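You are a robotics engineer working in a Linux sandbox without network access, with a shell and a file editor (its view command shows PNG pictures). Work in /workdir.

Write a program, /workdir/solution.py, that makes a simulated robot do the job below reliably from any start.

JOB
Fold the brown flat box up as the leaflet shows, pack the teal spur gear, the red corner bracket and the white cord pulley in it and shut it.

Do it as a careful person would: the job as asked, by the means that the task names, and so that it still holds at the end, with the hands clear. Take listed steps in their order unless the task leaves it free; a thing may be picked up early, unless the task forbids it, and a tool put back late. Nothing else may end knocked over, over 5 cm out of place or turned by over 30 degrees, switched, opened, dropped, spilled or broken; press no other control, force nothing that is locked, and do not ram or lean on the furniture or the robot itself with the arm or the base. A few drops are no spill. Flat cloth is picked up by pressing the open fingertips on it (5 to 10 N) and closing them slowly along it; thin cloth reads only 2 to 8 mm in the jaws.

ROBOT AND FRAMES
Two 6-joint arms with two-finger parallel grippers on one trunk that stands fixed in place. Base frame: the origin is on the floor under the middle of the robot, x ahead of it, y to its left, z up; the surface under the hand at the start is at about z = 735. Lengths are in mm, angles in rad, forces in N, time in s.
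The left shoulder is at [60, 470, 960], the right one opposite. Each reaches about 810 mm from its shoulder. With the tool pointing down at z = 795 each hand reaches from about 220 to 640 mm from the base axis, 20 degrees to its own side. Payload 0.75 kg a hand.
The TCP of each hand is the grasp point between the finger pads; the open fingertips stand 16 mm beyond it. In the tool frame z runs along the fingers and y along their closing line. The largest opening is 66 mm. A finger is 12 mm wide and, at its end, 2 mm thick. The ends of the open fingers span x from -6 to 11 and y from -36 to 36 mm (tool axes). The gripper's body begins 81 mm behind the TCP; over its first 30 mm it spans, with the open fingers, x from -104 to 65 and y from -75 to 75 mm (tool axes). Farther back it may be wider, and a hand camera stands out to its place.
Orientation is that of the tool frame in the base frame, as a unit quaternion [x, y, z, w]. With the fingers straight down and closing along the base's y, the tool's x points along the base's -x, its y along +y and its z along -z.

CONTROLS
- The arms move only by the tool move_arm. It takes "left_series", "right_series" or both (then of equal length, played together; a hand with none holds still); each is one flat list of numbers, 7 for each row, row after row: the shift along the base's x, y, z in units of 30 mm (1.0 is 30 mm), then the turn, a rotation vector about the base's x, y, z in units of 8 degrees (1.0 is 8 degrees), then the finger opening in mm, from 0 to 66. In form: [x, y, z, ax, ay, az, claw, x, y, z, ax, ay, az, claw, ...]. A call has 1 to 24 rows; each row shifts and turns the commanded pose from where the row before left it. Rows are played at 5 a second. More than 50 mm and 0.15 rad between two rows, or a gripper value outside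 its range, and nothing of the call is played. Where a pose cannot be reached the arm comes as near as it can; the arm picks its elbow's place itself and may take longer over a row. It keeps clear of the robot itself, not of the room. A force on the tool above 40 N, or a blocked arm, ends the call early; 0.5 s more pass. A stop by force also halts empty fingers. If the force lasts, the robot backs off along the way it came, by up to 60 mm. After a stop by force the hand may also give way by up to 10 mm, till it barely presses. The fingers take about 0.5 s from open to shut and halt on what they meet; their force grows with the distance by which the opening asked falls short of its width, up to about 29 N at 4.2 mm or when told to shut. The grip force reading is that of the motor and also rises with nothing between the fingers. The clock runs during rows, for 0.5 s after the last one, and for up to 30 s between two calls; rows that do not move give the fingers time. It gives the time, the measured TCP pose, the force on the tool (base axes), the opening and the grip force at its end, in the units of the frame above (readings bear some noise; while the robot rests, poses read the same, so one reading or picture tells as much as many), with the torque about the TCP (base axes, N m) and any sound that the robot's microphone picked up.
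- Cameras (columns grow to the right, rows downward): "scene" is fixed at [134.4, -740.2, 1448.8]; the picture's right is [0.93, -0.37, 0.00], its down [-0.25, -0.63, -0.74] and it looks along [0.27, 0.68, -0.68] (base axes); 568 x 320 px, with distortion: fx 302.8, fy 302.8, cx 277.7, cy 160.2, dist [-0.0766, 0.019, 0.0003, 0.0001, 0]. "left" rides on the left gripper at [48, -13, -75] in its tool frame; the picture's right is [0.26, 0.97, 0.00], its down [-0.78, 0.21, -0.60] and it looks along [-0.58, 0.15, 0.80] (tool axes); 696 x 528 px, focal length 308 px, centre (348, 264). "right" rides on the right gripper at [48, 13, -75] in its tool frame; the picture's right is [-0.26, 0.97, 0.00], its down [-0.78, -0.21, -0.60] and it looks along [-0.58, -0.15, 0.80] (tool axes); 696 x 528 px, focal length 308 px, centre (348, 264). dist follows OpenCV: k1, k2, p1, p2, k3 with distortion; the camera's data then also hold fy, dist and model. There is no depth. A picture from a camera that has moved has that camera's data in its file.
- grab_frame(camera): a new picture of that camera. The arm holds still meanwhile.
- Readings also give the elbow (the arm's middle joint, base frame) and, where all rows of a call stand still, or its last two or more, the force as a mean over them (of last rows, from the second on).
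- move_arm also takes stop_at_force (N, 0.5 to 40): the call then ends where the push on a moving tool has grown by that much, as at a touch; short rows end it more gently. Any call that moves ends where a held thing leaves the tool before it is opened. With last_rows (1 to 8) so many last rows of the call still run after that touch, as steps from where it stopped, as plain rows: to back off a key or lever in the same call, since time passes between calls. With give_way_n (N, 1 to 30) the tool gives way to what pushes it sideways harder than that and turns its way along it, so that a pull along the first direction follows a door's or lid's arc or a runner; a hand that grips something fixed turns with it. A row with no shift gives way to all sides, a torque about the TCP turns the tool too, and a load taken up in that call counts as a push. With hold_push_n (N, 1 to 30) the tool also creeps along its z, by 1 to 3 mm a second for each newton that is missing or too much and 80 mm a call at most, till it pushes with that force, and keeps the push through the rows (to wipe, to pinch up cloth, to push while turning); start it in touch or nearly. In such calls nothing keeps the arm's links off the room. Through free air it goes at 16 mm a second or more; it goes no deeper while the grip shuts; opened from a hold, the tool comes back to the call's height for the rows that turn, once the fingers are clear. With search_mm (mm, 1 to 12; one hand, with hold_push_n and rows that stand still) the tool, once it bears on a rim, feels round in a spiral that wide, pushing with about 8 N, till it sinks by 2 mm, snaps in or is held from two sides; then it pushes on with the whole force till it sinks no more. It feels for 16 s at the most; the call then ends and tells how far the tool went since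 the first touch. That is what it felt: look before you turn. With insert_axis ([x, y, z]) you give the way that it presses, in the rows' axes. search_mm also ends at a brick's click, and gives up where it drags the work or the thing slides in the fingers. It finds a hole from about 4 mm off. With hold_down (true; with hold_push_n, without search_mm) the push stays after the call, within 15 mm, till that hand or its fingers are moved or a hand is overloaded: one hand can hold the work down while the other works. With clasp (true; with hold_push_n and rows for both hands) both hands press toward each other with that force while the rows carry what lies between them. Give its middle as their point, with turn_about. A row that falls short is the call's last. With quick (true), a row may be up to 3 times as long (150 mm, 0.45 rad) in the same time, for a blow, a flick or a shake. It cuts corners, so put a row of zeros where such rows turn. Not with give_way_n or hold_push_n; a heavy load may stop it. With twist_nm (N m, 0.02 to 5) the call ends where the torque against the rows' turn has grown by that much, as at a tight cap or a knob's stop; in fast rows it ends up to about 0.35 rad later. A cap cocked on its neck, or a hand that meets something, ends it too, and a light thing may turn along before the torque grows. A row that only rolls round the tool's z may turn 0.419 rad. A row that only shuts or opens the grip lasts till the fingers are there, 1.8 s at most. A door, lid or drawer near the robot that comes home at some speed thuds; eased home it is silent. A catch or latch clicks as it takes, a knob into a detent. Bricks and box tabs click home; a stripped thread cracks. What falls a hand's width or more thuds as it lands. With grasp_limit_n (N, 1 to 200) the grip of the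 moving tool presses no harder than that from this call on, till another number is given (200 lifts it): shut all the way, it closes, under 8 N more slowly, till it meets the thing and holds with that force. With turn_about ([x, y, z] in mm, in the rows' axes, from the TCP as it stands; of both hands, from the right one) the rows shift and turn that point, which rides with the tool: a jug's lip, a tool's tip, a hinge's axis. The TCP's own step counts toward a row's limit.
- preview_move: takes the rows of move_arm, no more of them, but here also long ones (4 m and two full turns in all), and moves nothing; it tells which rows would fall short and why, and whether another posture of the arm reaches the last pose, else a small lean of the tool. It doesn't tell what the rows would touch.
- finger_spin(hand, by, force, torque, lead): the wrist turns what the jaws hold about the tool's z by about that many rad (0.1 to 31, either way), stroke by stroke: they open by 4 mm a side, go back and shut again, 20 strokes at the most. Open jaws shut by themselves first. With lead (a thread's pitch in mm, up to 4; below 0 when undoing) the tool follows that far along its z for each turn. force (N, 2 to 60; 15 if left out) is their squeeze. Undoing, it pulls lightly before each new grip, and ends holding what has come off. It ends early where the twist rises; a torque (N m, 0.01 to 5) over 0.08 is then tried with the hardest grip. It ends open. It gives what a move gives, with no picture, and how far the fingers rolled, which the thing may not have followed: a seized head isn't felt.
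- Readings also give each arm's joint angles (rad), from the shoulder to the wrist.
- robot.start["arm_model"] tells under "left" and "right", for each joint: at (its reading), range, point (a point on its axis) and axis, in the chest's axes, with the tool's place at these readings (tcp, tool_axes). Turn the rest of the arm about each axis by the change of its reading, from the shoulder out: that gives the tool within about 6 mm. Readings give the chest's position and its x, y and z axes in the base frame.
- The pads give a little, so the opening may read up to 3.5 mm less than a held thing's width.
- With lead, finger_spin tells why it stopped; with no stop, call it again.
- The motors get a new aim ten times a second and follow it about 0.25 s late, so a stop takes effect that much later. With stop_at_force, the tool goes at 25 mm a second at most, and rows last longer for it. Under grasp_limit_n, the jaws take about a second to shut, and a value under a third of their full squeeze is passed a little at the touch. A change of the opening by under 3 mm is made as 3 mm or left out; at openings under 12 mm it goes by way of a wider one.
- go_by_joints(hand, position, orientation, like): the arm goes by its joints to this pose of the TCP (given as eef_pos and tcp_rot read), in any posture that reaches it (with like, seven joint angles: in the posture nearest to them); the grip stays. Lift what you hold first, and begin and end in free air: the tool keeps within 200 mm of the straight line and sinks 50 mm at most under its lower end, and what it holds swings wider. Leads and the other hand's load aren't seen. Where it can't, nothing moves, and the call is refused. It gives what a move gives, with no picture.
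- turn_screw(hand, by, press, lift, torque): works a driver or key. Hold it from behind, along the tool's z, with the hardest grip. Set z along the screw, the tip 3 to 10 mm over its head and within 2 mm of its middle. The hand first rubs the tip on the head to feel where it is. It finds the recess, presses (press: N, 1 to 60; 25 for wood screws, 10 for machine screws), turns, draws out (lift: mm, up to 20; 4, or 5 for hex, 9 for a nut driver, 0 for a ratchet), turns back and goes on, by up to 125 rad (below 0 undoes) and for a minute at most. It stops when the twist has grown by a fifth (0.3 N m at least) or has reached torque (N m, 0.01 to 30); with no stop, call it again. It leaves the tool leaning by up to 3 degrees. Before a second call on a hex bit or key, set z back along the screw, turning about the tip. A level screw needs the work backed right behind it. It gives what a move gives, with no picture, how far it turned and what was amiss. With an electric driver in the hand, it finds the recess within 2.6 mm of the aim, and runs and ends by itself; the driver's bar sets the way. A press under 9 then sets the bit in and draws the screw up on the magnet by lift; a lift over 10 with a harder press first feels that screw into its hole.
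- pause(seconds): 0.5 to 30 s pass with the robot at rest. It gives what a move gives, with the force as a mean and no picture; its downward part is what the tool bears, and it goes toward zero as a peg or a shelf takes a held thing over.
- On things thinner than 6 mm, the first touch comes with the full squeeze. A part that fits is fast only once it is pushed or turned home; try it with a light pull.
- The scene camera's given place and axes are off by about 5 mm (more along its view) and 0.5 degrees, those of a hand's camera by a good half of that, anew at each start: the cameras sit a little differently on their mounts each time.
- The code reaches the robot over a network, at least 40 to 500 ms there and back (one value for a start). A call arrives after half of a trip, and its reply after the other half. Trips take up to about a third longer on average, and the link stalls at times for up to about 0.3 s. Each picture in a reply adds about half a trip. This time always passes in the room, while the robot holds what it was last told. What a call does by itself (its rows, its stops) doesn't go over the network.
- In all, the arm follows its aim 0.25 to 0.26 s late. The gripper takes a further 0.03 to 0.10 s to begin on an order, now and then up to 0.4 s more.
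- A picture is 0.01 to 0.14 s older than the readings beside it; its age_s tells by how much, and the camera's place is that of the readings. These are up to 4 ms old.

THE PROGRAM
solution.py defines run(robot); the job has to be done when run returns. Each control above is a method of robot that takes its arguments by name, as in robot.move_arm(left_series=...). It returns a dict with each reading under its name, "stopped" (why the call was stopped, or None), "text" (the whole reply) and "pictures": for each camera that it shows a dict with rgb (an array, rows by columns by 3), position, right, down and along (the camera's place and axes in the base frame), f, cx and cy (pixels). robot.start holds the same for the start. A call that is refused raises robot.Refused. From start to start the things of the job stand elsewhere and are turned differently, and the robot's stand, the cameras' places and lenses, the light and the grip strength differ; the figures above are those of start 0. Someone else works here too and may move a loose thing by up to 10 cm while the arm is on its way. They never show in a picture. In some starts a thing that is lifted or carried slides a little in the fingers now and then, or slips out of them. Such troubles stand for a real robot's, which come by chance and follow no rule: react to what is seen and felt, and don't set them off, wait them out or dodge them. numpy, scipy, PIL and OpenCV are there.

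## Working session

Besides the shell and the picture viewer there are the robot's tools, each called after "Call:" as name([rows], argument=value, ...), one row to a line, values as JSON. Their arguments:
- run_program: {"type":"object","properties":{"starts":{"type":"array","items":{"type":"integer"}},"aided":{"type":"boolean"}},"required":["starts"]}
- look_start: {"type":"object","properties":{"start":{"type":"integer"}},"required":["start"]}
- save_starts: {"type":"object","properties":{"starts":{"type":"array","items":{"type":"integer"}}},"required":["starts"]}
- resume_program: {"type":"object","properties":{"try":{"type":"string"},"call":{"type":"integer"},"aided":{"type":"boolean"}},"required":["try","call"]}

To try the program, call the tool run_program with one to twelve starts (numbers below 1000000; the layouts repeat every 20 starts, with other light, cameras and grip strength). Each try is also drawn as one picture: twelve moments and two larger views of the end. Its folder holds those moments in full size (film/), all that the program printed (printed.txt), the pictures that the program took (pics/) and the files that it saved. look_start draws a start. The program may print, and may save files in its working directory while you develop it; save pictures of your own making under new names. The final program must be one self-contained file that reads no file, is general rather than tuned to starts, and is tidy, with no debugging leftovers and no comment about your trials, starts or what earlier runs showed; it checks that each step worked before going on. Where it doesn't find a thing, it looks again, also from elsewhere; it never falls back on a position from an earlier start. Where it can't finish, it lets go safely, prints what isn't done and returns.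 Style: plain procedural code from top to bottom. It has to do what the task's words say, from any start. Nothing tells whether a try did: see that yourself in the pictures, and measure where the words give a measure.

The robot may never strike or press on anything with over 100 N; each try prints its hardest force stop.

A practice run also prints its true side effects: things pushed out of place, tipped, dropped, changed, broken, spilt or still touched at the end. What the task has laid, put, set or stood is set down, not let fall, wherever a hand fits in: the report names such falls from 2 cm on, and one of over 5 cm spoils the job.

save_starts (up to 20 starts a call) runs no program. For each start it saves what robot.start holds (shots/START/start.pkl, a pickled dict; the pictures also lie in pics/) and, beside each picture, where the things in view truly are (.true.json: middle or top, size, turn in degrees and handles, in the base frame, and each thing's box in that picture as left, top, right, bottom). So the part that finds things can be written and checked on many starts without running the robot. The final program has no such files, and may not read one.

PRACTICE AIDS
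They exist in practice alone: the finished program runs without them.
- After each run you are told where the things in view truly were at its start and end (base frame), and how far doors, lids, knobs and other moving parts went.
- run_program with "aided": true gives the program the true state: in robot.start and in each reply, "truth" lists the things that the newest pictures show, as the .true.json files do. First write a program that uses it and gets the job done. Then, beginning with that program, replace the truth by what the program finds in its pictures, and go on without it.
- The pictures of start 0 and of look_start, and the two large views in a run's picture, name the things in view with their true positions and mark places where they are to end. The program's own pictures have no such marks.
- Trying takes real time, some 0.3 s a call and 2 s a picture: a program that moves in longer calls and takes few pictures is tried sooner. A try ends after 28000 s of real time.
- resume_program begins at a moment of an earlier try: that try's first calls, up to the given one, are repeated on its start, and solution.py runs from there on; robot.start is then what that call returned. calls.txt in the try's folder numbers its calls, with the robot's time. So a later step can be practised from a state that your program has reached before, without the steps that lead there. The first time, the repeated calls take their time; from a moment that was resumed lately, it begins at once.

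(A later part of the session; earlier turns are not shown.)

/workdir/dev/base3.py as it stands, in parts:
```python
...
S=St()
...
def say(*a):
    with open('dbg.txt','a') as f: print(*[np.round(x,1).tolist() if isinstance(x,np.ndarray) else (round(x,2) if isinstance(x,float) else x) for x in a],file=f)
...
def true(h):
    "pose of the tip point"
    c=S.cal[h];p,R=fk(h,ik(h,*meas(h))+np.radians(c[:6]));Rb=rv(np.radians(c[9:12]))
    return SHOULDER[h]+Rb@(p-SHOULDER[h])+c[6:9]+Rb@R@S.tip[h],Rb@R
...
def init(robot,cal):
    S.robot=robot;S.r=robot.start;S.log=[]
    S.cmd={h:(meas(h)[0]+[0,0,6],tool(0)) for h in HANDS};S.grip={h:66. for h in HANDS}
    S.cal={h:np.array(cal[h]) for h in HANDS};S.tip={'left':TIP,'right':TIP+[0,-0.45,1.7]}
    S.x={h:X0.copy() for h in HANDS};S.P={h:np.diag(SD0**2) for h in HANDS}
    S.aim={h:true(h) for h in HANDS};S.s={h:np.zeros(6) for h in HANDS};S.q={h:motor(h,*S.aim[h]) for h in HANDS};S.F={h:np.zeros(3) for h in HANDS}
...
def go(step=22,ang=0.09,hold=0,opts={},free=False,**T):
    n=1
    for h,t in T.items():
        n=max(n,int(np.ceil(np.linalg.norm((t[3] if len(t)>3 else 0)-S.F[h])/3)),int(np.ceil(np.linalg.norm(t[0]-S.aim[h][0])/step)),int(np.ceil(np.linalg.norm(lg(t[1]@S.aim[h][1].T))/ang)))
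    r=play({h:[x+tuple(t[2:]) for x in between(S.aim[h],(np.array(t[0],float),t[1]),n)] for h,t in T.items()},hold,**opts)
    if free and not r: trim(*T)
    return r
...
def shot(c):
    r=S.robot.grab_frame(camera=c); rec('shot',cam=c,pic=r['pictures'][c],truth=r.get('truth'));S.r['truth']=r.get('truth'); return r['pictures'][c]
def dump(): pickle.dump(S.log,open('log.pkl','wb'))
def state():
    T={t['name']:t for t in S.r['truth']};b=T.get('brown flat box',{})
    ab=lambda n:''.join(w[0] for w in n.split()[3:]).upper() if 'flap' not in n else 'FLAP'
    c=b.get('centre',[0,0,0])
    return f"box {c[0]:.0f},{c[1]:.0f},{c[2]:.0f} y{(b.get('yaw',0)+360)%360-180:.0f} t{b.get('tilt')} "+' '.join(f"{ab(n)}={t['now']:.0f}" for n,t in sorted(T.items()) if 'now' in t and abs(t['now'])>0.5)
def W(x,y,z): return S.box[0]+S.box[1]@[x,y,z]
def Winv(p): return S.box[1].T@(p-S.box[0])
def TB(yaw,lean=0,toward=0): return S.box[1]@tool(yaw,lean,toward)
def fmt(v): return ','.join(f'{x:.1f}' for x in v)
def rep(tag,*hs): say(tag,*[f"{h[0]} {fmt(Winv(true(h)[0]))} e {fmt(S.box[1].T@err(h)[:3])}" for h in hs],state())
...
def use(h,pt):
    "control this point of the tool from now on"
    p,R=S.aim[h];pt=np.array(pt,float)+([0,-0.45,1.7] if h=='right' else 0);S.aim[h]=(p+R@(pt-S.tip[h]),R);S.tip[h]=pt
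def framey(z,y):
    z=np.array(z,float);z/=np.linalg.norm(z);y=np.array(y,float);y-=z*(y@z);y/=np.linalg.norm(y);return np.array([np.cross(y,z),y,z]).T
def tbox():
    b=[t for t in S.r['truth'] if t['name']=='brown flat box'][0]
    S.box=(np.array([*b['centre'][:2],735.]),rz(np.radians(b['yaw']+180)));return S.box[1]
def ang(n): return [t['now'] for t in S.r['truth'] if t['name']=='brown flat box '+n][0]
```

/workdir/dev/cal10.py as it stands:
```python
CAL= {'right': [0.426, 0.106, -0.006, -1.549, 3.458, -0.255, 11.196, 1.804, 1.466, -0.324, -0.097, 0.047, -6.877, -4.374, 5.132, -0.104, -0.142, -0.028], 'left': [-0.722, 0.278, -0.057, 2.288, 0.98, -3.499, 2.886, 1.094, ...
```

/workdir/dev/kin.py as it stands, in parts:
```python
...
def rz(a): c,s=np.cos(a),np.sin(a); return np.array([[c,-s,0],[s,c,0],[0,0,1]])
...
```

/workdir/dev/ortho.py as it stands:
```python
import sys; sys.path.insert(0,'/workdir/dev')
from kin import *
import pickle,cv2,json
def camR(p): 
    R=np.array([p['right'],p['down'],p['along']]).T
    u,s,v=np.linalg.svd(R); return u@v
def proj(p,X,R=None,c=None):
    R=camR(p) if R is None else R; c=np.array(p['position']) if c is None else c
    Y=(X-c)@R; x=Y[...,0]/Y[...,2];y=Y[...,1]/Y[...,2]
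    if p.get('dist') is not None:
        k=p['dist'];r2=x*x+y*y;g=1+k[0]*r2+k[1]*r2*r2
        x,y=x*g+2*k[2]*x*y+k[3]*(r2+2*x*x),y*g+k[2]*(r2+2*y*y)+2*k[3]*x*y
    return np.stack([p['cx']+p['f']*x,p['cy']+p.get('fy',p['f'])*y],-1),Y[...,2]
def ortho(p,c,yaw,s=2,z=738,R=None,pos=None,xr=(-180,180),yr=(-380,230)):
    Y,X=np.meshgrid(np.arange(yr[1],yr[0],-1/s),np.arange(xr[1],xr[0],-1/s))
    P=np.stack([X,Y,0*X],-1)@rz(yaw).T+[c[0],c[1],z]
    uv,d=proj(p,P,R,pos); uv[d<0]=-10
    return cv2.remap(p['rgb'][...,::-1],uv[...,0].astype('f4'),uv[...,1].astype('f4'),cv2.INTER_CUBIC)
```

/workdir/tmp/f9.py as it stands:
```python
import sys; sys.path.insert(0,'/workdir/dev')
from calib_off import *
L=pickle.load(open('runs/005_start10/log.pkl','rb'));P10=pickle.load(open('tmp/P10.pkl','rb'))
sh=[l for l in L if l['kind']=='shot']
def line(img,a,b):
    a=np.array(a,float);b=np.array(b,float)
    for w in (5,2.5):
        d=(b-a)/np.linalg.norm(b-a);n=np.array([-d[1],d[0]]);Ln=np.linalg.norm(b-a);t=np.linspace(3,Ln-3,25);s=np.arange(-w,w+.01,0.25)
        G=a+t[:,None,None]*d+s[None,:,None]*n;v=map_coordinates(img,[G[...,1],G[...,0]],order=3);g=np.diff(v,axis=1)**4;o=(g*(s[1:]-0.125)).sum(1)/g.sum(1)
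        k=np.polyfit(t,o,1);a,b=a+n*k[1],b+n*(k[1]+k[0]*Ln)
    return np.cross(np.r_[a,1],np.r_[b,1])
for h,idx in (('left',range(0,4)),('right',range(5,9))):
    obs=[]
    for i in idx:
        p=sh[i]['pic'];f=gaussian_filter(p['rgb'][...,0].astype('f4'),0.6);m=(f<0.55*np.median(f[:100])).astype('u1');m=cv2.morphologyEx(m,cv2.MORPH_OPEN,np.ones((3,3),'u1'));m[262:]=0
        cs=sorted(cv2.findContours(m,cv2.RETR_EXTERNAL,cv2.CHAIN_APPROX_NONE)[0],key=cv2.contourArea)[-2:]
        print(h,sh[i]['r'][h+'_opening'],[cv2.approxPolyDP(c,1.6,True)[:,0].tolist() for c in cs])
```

```bash
cd /workdir; cat > dev/e9.py <<'E'
def run(robot):
  init(robot,CAL);B=tbox()
  try:
    Rl=TB(-85,25,-85);Y=-60;g=66
    mk=lambda a,b:B@framey([-np.tan(np.radians(a)),np.tan(np.radians(b)),-1],[1,0,0])@rz(np.pi)
    use('right',(3.4,-g/2,15.3))
    for a,b in (((-60,60,140),(140,-150,130)),((-35,0,60),(150,Y,60)),((-35,-50,15),(150,Y,40))):
        go(free=True,step=15,left=(W(*a),Rl,0),right=(W(*b),mk(0,0),g))
    go(step=3,left=(W(-35,-50,4.5),Rl));go(left=(W(-35,-50,4.5),Rl,0,[0,0,-28]));shot('scene')
    for a,b,N in ((5,0,11),(5,0,14),(5,0,18)):
      tbox();R=mk(a,b)
      for p in ((152,Y,25),(149,Y,10)): go(free=True,step=8,right=(W(*p),R,g))
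      go(step=3,right=(W(149,Y,0.5),R));go(right=(W(149,Y,0.5),R,g,[0,0,-3]))
      go(step=2,right=(W(144,Y,0.5),R,g,B@[-5,0,-3]));go(right=(W(144,Y,0.5),R,g,B@[-5,0,0]));rep((a,b,N),'right');o=[]
      for z in range(3,42,3):
        x=91.5+np.sqrt(53**2-z*z);n=min(N,5+z*.7);t=np.arcsin(z/53)
        go(step=2,right=(W(x,Y,z),R,g,B@[-n*np.cos(t),0,0]),left=(W(-35,-50,4.5),Rl,0,B@[n*.5,0,-28]));p=Winv(true('right')[0]);o.append(f"{z}:{fmt(p)}:{ang('left side'):.1f}")
        if p[0]<x-9: break
      say('  ',*o)
      if p[0]>x-9: go(right=(W(x+5,Y,z),R,g),left=(W(-35,-50,4.5),Rl,0,[0,0,-28]));p[0]=152
      go(right=(W(p[0],Y,p[2]+15),R,g),left=(W(-35,-50,4.5),Rl,0,[0,0,-28]));say('   rest',state())
      if ang('left side')>3: break
    for t in (2,5,20):
        S.r=robot.pause(seconds=t);say(state())
  finally: dump()
E
cat dev/kin.py dev/base3.py dev/cal10.py dev/e9.py > solution.py
```

```text
(no output)
```

Call:
run_program(starts=[10], aided=true)

```text
start 10: the program ran to its end; ended at 60 s after 25 calls; force stops 0; side effects: order box is still touched; picture: runs/018_start10/film.png
truly, at the start (base frame, mm): brown flat box middle [340.0, -31.0, 736.0], turned -168.0 degrees; teal spur gear middle [476.0, 249.0, 743.0], turned -40.0 degrees; brown flat box inside top [340.0, -33.0, 738.0], turned -168.0 degrees; red corner bracket middle [373.0, 292.0, 743.0], turned 169.0 degrees; white cord pulley middle [249.0, 208.0, 743.0], turned -43.0 degrees; brown flat box back wall middle [363.0, -142.0, 736.0], turned to -0.0 degrees (shut 90.0, open 0.0); brown flat box right side middle [224.0, -56.0, 736.0], turned to 0.0 degrees (shut 90.0, open 0.0); brown flat box left side middle [455.0, -7.0, 736.0], turned to 0.0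 degrees (shut 90.0, open 0.0); brown flat box right back ear middle [248.0, -166.0, 736.0], turned to 0.0 degrees (shut 90.0, open 0.0); brown flat box left back ear middle [479.0, -117.0, 736.0], turned to 0.0 degrees (shut 90.0, open 0.0); brown flat box front wall middle [316.0, 79.0, 736.0], turned to -0.0 degrees (shut 90.0, open 0.0); brown flat box lid middle [386.0, -248.0, 736.0], turned to 0.0 degrees (shut 90.0, open 0.0); brown flat box wall top middle [310.0, 109.0, 736.0], turned to -0.0 degrees (shut 90.0, open 0.0); brown flat box right front ear middle [201.0, 54.0, 736.0], turned to -0.0 degrees (shut 90.0, open 0.0); brown flat box left front ear middle [432.0, 103.0, 736.0], turned to -0.0 degrees (shut 90.0, open 0.0); brown flat box right lid wing middle [281.0, -274.0, 736.0], turned to 0.0 degrees (shut 90.0, open 0.0)
truly, at the end (base frame, mm): brown flat box middle [339.0, -33.0, 736.0], turned -168.0 degrees; teal spur gear middle [476.0, 249.0, 743.0], turned -40.0 degrees; red corner bracket middle [373.0, 292.0, 743.0], turned 169.0 degrees; white cord pulley middle [249.0, 208.0, 743.0], turned -43.0 degrees; brown flat box back wall middle [363.0, -144.0, 736.0], turned to 0.0 degrees (shut 90.0, open 0.0); brown flat box left side middle [455.0, -9.0, 740.0], turned to 7.9 degrees (shut 90.0, open 0.0); brown flat box left back ear middle [478.0, -119.0, 740.0], turned to 0.0 degrees (shut 90.0, open 0.0); brown flat box right side middle [224.0, -57.0, 736.0], turned to 0.0 degrees (shut 90.0, open 0.0); brown flat box right back ear middle [247.0, -167.0, 737.0], turned to 0.0 degrees (shut 90.0, open 0.0); brown flat box front wall middle [316.0, 78.0, 737.0], turned to -0.0 degrees (shut 90.0, open 0.0); brown flat box left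 front ear middle [432.0, 101.0, 740.0], turned to -0.0 degrees (shut 90.0, open 0.0); brown flat box lid middle [385.0, -250.0, 737.0], turned to -0.0 degrees (shut 90.0, open 0.0); brown flat box right front ear middle [201.0, 53.0, 737.0], turned to -0.0 degrees (shut 90.0, open 0.0); brown flat box left lid wing middle [491.0, -231.0, 737.0], turned to -0.0 degrees (shut 90.0, open 0.0); brown flat box right lid wing middle [280.0, -275.0, 736.0], turned to 0.0 degrees (shut 90.0, open 0.0); brown flat box wall top middle [310.0, 107.0, 737.0], turned to -0.0 degrees (shut 90.0, open 0.0)
truly, parts that move: brown flat box back wall turns from 90 (shut) to 0 (open) degrees: -0 at the start, -0 to -0 on the way, 0 at the end; brown flat box right side turns from 90 (shut) to 0 (open) degrees: 0 at the start, 0 to 0 on the way, 0 at the end; brown flat box left side turns from 90 (shut) to 0 (open) degrees: 0 at the start, 0 to 26.7 on the way, 7.9 at the end; brown flat box right back ear turns from 90 (shut) to 0 (open) degrees: 0 at the start, 0 to 0 on the way, 0 at the end; brown flat box left back ear turns from 90 (shut) to 0 (open) degrees: 0 at the start, 0 to 0 on the way, 0 at the end; brown flat box front wall turns from 90 (shut) to 0 (open) degrees: -0 at the start, -0 to -0 on the way, -0 at the end; brown flat box lid turns from 90 (shut) to 0 (open) degrees: 0 at the start, 0 to 0 on the way, -0 at the end; brown flat box wall top turns from 90 (shut) to 0 (open) degrees: -0 at the start, -0 to -0 on the way, -0 at the end
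```

```bash
cd /workdir; cat $(ls -d runs/* | tail -1)/dbg.txt
```

```text
(5, 0, 11) r 144.1,-60.6,0.4 e -0.1,0.6,0.1 box 340,-32,736 y12 t0 
   3:143.9,-60.7,3.2:2.8 6:143.7,-60.4,5.8:5.9 9:143.0,-60.3,8.9:9.6 12:142.4,-60.7,11.9:12.8 15:142.2,-60.9,14.3:15.4 18:140.7,-61.0,18.2:19.6 21:139.1,-61.2,22.4:24.5 24:138.3,-61.2,24.2:26.7 27:121.3,-48.5,24.6:7.9
   rest box 339,-32,736 y12 t0 LS=8
box 339,-33,736 y12 t0 LS=8
box 339,-33,736 y12 t0 LS=8
box 339,-33,736 y12 t0 LS=8
```

```bash
cd /workdir
cat dev/flatfit.py dev/calib_off.py; cat tmp/f10.py | head -60; python3 -c "import mujoco" 2>&1
```

```text
from ortho import *
from scipy.optimize import least_squares
from scipy.ndimage import map_coordinates,gaussian_filter
HALF=np.array([[0.0, 197.0], [32.3, 197.5], [35.3, 200.5], [65.7, 200.5], [68.2, 197.5], [85.9, 197.4], [89.0, 140.9], [93.1, 139.4], [92.7, 86.5], [94.7, 86.5], [94.9, 143.1], [132.6, 143.3], [142.7, 123.1], [142.5, 85.5], [144.5, 85.0], [144.5, -83.0], [142.5, -83.5], [142.6, -123.1], [132.6, -143.2], [94.7, -143.2], [94.7, -84.0], [91.5, -84.0], [91.6, -139.9], [87.6, -140.4], [87.5, -146.0], [96.0, -147.9], [104.9, -153.8], [114.0, -163.8], [122.9, -177.5], [132.0, -195.5], [132.0, -278.8], [88.5, -295.7], [87.0, -301.6], [82.2, -303.3], [70.5, -347.5], [0.0, -346.0]])
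SLOT=np.array([[31.9, 77.7], [32.1, 82.3], [68.6, 82.3], [68.8, 77.7]])
def polys(half=None,slot=None):
    half=HALF if half is None else half; slot=SLOT if slot is None else slot
    return [np.vstack([half[1:-1],half[-2:0:-1]*[-1,1]])[::-1],slot,slot[::-1]*[-1,1]]
def samples(PP,step=3,end=1.5):
    X=[];N=[];I=[]
    for k,P in enumerate(PP):
        for j,(a,b) in enumerate(zip(P,np.roll(P,-1,0))):
            L=np.linalg.norm(b-a)
            if L<2*end+0.5: continue
            d=(b-a)/L
            for t in np.linspace(end,L-end,max(1,int(L/step))): X.append(a+d*t);N.append([d[1],-d[0]]);I.append((k,j))
    return np.array(X),np.array(N),np.array(I)
def feats(p):
    f=gaussian_filter(p['rgb'].astype('f4'),(0.7,0.7,0))
    return f
def classes(f):
    r,g,b=f[...,0]+4,f[...,1]+4,f[...,2]+4
    card=(r>1.08*g)&(r>1.35*b)&(r>45)
    mat=(g>1.15*r)&(g>35)
    return card,mat
def distmap(PP):
    m=np.zeros((900,600),np.uint8)
    cv2.fillPoly(m,[np.round((P+[300,500])*16).astype('i4') for P in PP[:1]],1,shift=4)
    return cv2.distanceTransform(1-m,cv2.DIST_L2,5)-cv2.distanceTransform(m,cv2.DIST_L2,5)
def coarse(p,R,c,PP,rng):
    # R,c camera in box frame (top face z=0)
    f=feats(p);card,mat=classes(f)
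    k=np.ones((5,5),'u1');e=(cv2.dilate(cv2.morphologyEx(card.astype('u1'),cv2.MORPH_OPEN,k),k)>0)&(cv2.dilate(cv2.morphologyEx(mat.astype('u1'),cv2.MORPH_OPEN,k),k)>0)
    v,u=np.nonzero(e);i=rng.choice(len(u),min(300,len(u)),replace=False)
    D=np.stack([(u[i]-p['cx'])/p['f'],(v[i]-p['cy'])/p['f'],np.ones(len(i))],1)
    DM=distmap(PP)
    def res(x):
        d=D@(Rot.from_rotvec(x[:3]).as_matrix()@R).T;cc=c+x[3:]*100
        t=-cc[2]/np.minimum(d[:,2],-0.05);P=cc+d*t[:,None]
        return np.r_[map_coordinates(DM,[P[:,1]+500,P[:,0]+300],order=1,mode='nearest')*250/t,x[:3]/0.02,x[3:]/0.04]
    best=None
    for k in range(8):
        x=np.r_[rng.normal(0,0.05,3),0,0,0]*(k>0)
        for fs in (12,4): s=least_squares(res,x,loss='cauchy',f_scale=fs,max_nfev=25,diff_step=None,x_scale=0.05);x=s.x
        if best is None or s.cost<best.cost: best=s
    return Rot.from_rotvec(best.x[:3]).as_matrix()@R,c+best.x[3:]*100
def edges(p,f,R,c,X,N,w):
    X3=np.c_[X,np.zeros(len(X))];uv,z=proj(p,X3,R,c)
    T=np.c_[-N[:,1],N[:,0],np.zeros(len(X))];t=proj(p,X3+T*0.5,R,c)[0]-uv;n=np.c_[t[:,1],-t[:,0]];n/=np.linalg.norm(n,axis=1)[:,None]
    n*=np.sign(((proj(p,X3+np.c_[N,0*X[:,0]]*0.5,R,c)[0]-uv)*n).sum(1))[:,None]
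    H,W=f.shape[:2];ok_=(z>20)&(uv[:,0]>w+4)&(uv[:,0]<W-w-5)&(uv[:,1]>w+4)&(uv[:,1]<H-w-5)
    s=np.arange(-w-3,w+3.01,0.5);G=uv[:,None]+n[:,None]*s[None,:,None]
    C=np.stack([map_coordinates(f[...,k],[G[...,1],G[...,0]],order=1,mode='nearest') for k in range(3)],-1)
    F=C[...,0]-0.7*C[...,2];g=F[:,:-2]-F[:,2:];gi=g[:,5:-5];j=gi.argmax(1)+5;r=np.arange(len(X))
    a,b,d=g[r,j-1],g[r,j],g[r,j+1];off=s[j+1]+0.25*(a-d)/np.minimum(a-2*b+d,-1e-6)
    cin=classes(C[r,j-4])[0];ok_&=cin&(b>0.12*F[r,j-4])&(b>=a)&(b>=d)
    return ok_,uv+n*off[:,None],n,X3
def fine(p,R,c,PP,ws=(8,4,2.5),prior=True):
    f=feats(p);X,N,I=samples(PP)
    for w in ws:
        k,m,n,X3=edges(p,f,R,c,X,N,w)
        def res(x): return np.r_[((proj(p,X3[k],Rot.from_rotvec(x[:3]).as_matrix()@R,c+x[3:]*100)[0]-m[k])*n[k]).sum(1),x*2]
        s=least_squares(res,np.zeros(6),loss='cauchy',f_scale=w/5)
        R=Rot.from_rotvec(s.x[:3]).as_matrix()@R;c=c+s.x[3:]*100
    r=s.fun[:-6]
    return R,c,dict(n=int((abs(r)<1).sum()),rms=float(np.median(abs(r))),X=X3[k],m=m[k],nn=n[k],I=I[k],r=r,cov=np.linalg.inv(s.jac.T@s.jac)*0.25)
from flatfit import *
np.set_printoptions(precision=2,suppress=True,linewidth=170)
def gtorque(h,q):
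    pt,R,pts,ax=chain(h,q)
    ms=[(0.8,0.65*pts[2]+0.35*pts[1],1),(0.7,0.5*(pts[2]+pts[3]),2),(0.9,pts[3]+R@[8,0,95],5)]
    return np.array([sum(np.cross(c-pts[j],[0,0,-9.81*m])@ax[j] for m,c,k in ms if j<=k) for j in range(6)])/1000
def model(h,d,P):
    q=np.array(d['r'][h+'_joint angles'])[[0,1,3,4,5,6]];pt,Rt=fk(h,q);p=d['p']
    m=Rt.T@(p['position']-pt);M=Rt.T@camR(p)
    g=gtorque(h,q)
    W=np.r_[d['r'][h+'_wrist_force'],np.array(d['r'][h+'_ft_torque'])*1000];tau=jac(h,q).T@W/1000
    dq=np.radians(P['off']+P['g']*g+P['sg']*np.tanh(g/0.1)+P['tau']*tau+P['gain']*(q-[0.9,0.5,1.3,0,1.2,0]))
    p2,R2=fk(h,q+dq)
    _,_,pts,_=chain(h,q)
    p2=p2+P['len'][0]*(pts[2]-pts[1])/306+P['len'][1]*(pts[3]-pts[2])/300
    Rb=Rot.from_rotvec(np.radians(P['base'][3:])).as_matrix();p2=SHOULDER[h]+Rb@(p2-SHOULDER[h])+P['base'][:3];R2=Rb@R2
    return R2@M@Rot.from_rotvec(np.radians(P['cam'][3:])).as_matrix(),p2+R2@(m+P['cam'][:3]),p2,R2
SZ=dict(off=6,cam=6,g=6,sg=6,tau=6,base=6,len=2,gain=6)
SD=dict(off=[3]*6,cam=[2]*3+[0.4]*3,g=[1]*6,sg=[1]*6,tau=[1]*6,base=[4]*3+[1]*3,len=[3]*2,gain=[1]*6)
def fit(h,D,names,show=True):
    def unpack(x):
        P={k:np.zeros(n) for k,n in SZ.items()};i=0
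        for k in names: P[k]=x[i:i+SZ[k]];i+=SZ[k]
        return P
    def err(x):
        P=unpack(x);E=[]
        for d in D:
            R,c,_,_=model(h,d,P);E.append(np.r_[np.degrees(Rot.from_matrix(R@d['R'].T).as_rotvec()),c-d['c']])
        return np.array(E)
    def res(x): return np.r_[(err(x)/([0.12]*3+[0.5]*3)).ravel(),x/np.concatenate([SD[k] for k in names])]
    s=least_squares(res,np.zeros(sum(SZ[k] for k in names)),loss='soft_l1',f_scale=2)
    E=err(s.x);P=unpack(s.x)
    if show: print(h,names,'rms',E.std(0),'cost %.0f'%s.cost);print('    ',*[f'{k} {P[k]}' for k in names])
    return P,E
if __name__=='__main__':
  D=pickle.load(open(sys.argv[1],'rb'))
  for h in ('right','left'):
    Dh=[d for d in D if d['h']==h]
    for names in (['off','cam'],['off','cam','g'],['off','cam','base'],['off','cam','g','base'],['off','cam','g','sg'],['off','cam','g','tau'],['off','cam','g','len'],['off','cam','gain']): fit(h,Dh,names)
exec(open('tmp/f9.py').read().split("for h,idx")[0])
# corner guesses: per finger: far-edge pt, top corner, bottom corner, near-edge pt
G={0:[[(160,191),(254,180),(252,209),(226,261)],[(510,261),(449,227),(437,250),(439,261)]],
1:[[(170,203),(279,186),(276,215),(256,261)],[(495,261),(427,223),(416,246),(418,261)]],
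2:[[(190,217),(304,192),(300,220),(285,261)],[(478,261),(405,217),(395,241),(397,261)]],
3:[[(210,234),(328,198),(323,226),(312,261)],[(459,261),(383,211),(374,235),(375,261)]],
5:[[(170,245),(246,208),(259,233),(254,261)],[(515,149),(469,150),(470,185),(516,261)]],
6:[[(180,246),(270,202),(282,227),(278,261)],[(495,158),(440,158),(442,192),(478,261)]],
7:[[(200,247),(296,196),(306,223),(302,261)],[(520,172),(411,165),(415,199),(443,261)]],
8:[[(220,246),(320,189),(330,216),(328,261)],[(520,189),(382,172),(388,203),(409,261)]]}
MOUNT={'right':np.array([47.87,12.12,-73.66]),'left':np.array([48.21,-12.86,-75.2])}
for h,idx in (('left',range(0,4)),('right',range(5,9))):
    l=sh[idx[0]];M=Rot.from_quat(l['r'][h+'_tcp_rot']).as_matrix().T@camR(l['pic'])@Rot.from_rotvec(np.radians(P10[h][15:18])).as_matrix()
    for k in (0,1):
        U=[];O=[];LN=[]
        for i in idx:
            p=sh[i]['pic'];f=p['rgb'][...,0].astype('f4');g=G[i][k]
            ls=[line(f,g[j],g[j+1]) for j in range(3)];c=[np.cross(ls[0],ls[1]),np.cross(ls[1],ls[2])]
            U.append([x[:2]/x[2] for x in c]);O.append(sh[i]['r'][h+'_opening']/2*(2*k-1));LN.append(ls)
        U=np.array(U);O=np.array(O)
        for j in (0,1):
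            s=least_squares(lambda x:(proj(p,x+O[:,None]*[0,1,0],M,np.zeros(3))[0]-U[:,j]).ravel(),[-45,0,90])
            print(h,k,j,'rel cam',s.x,'stated',s.x+MOUNT[h],'cal',s.x+MOUNT[h]+P10[h][12:15],'res',abs(s.fun).max().round(2))
        K=np.array([[p['f'],0,p['cx']],[0,p['f'],p['cy']],[0,0,1]])
        for j in (0,2):
            Nn=np.array([M@(K.T@ls[j]) for ls in LN]);Nn/=np.linalg.norm(Nn,axis=1)[:,None];d=np.linalg.svd(Nn)[2][-1];print('    edge',j,d/d[2]*-1)
```

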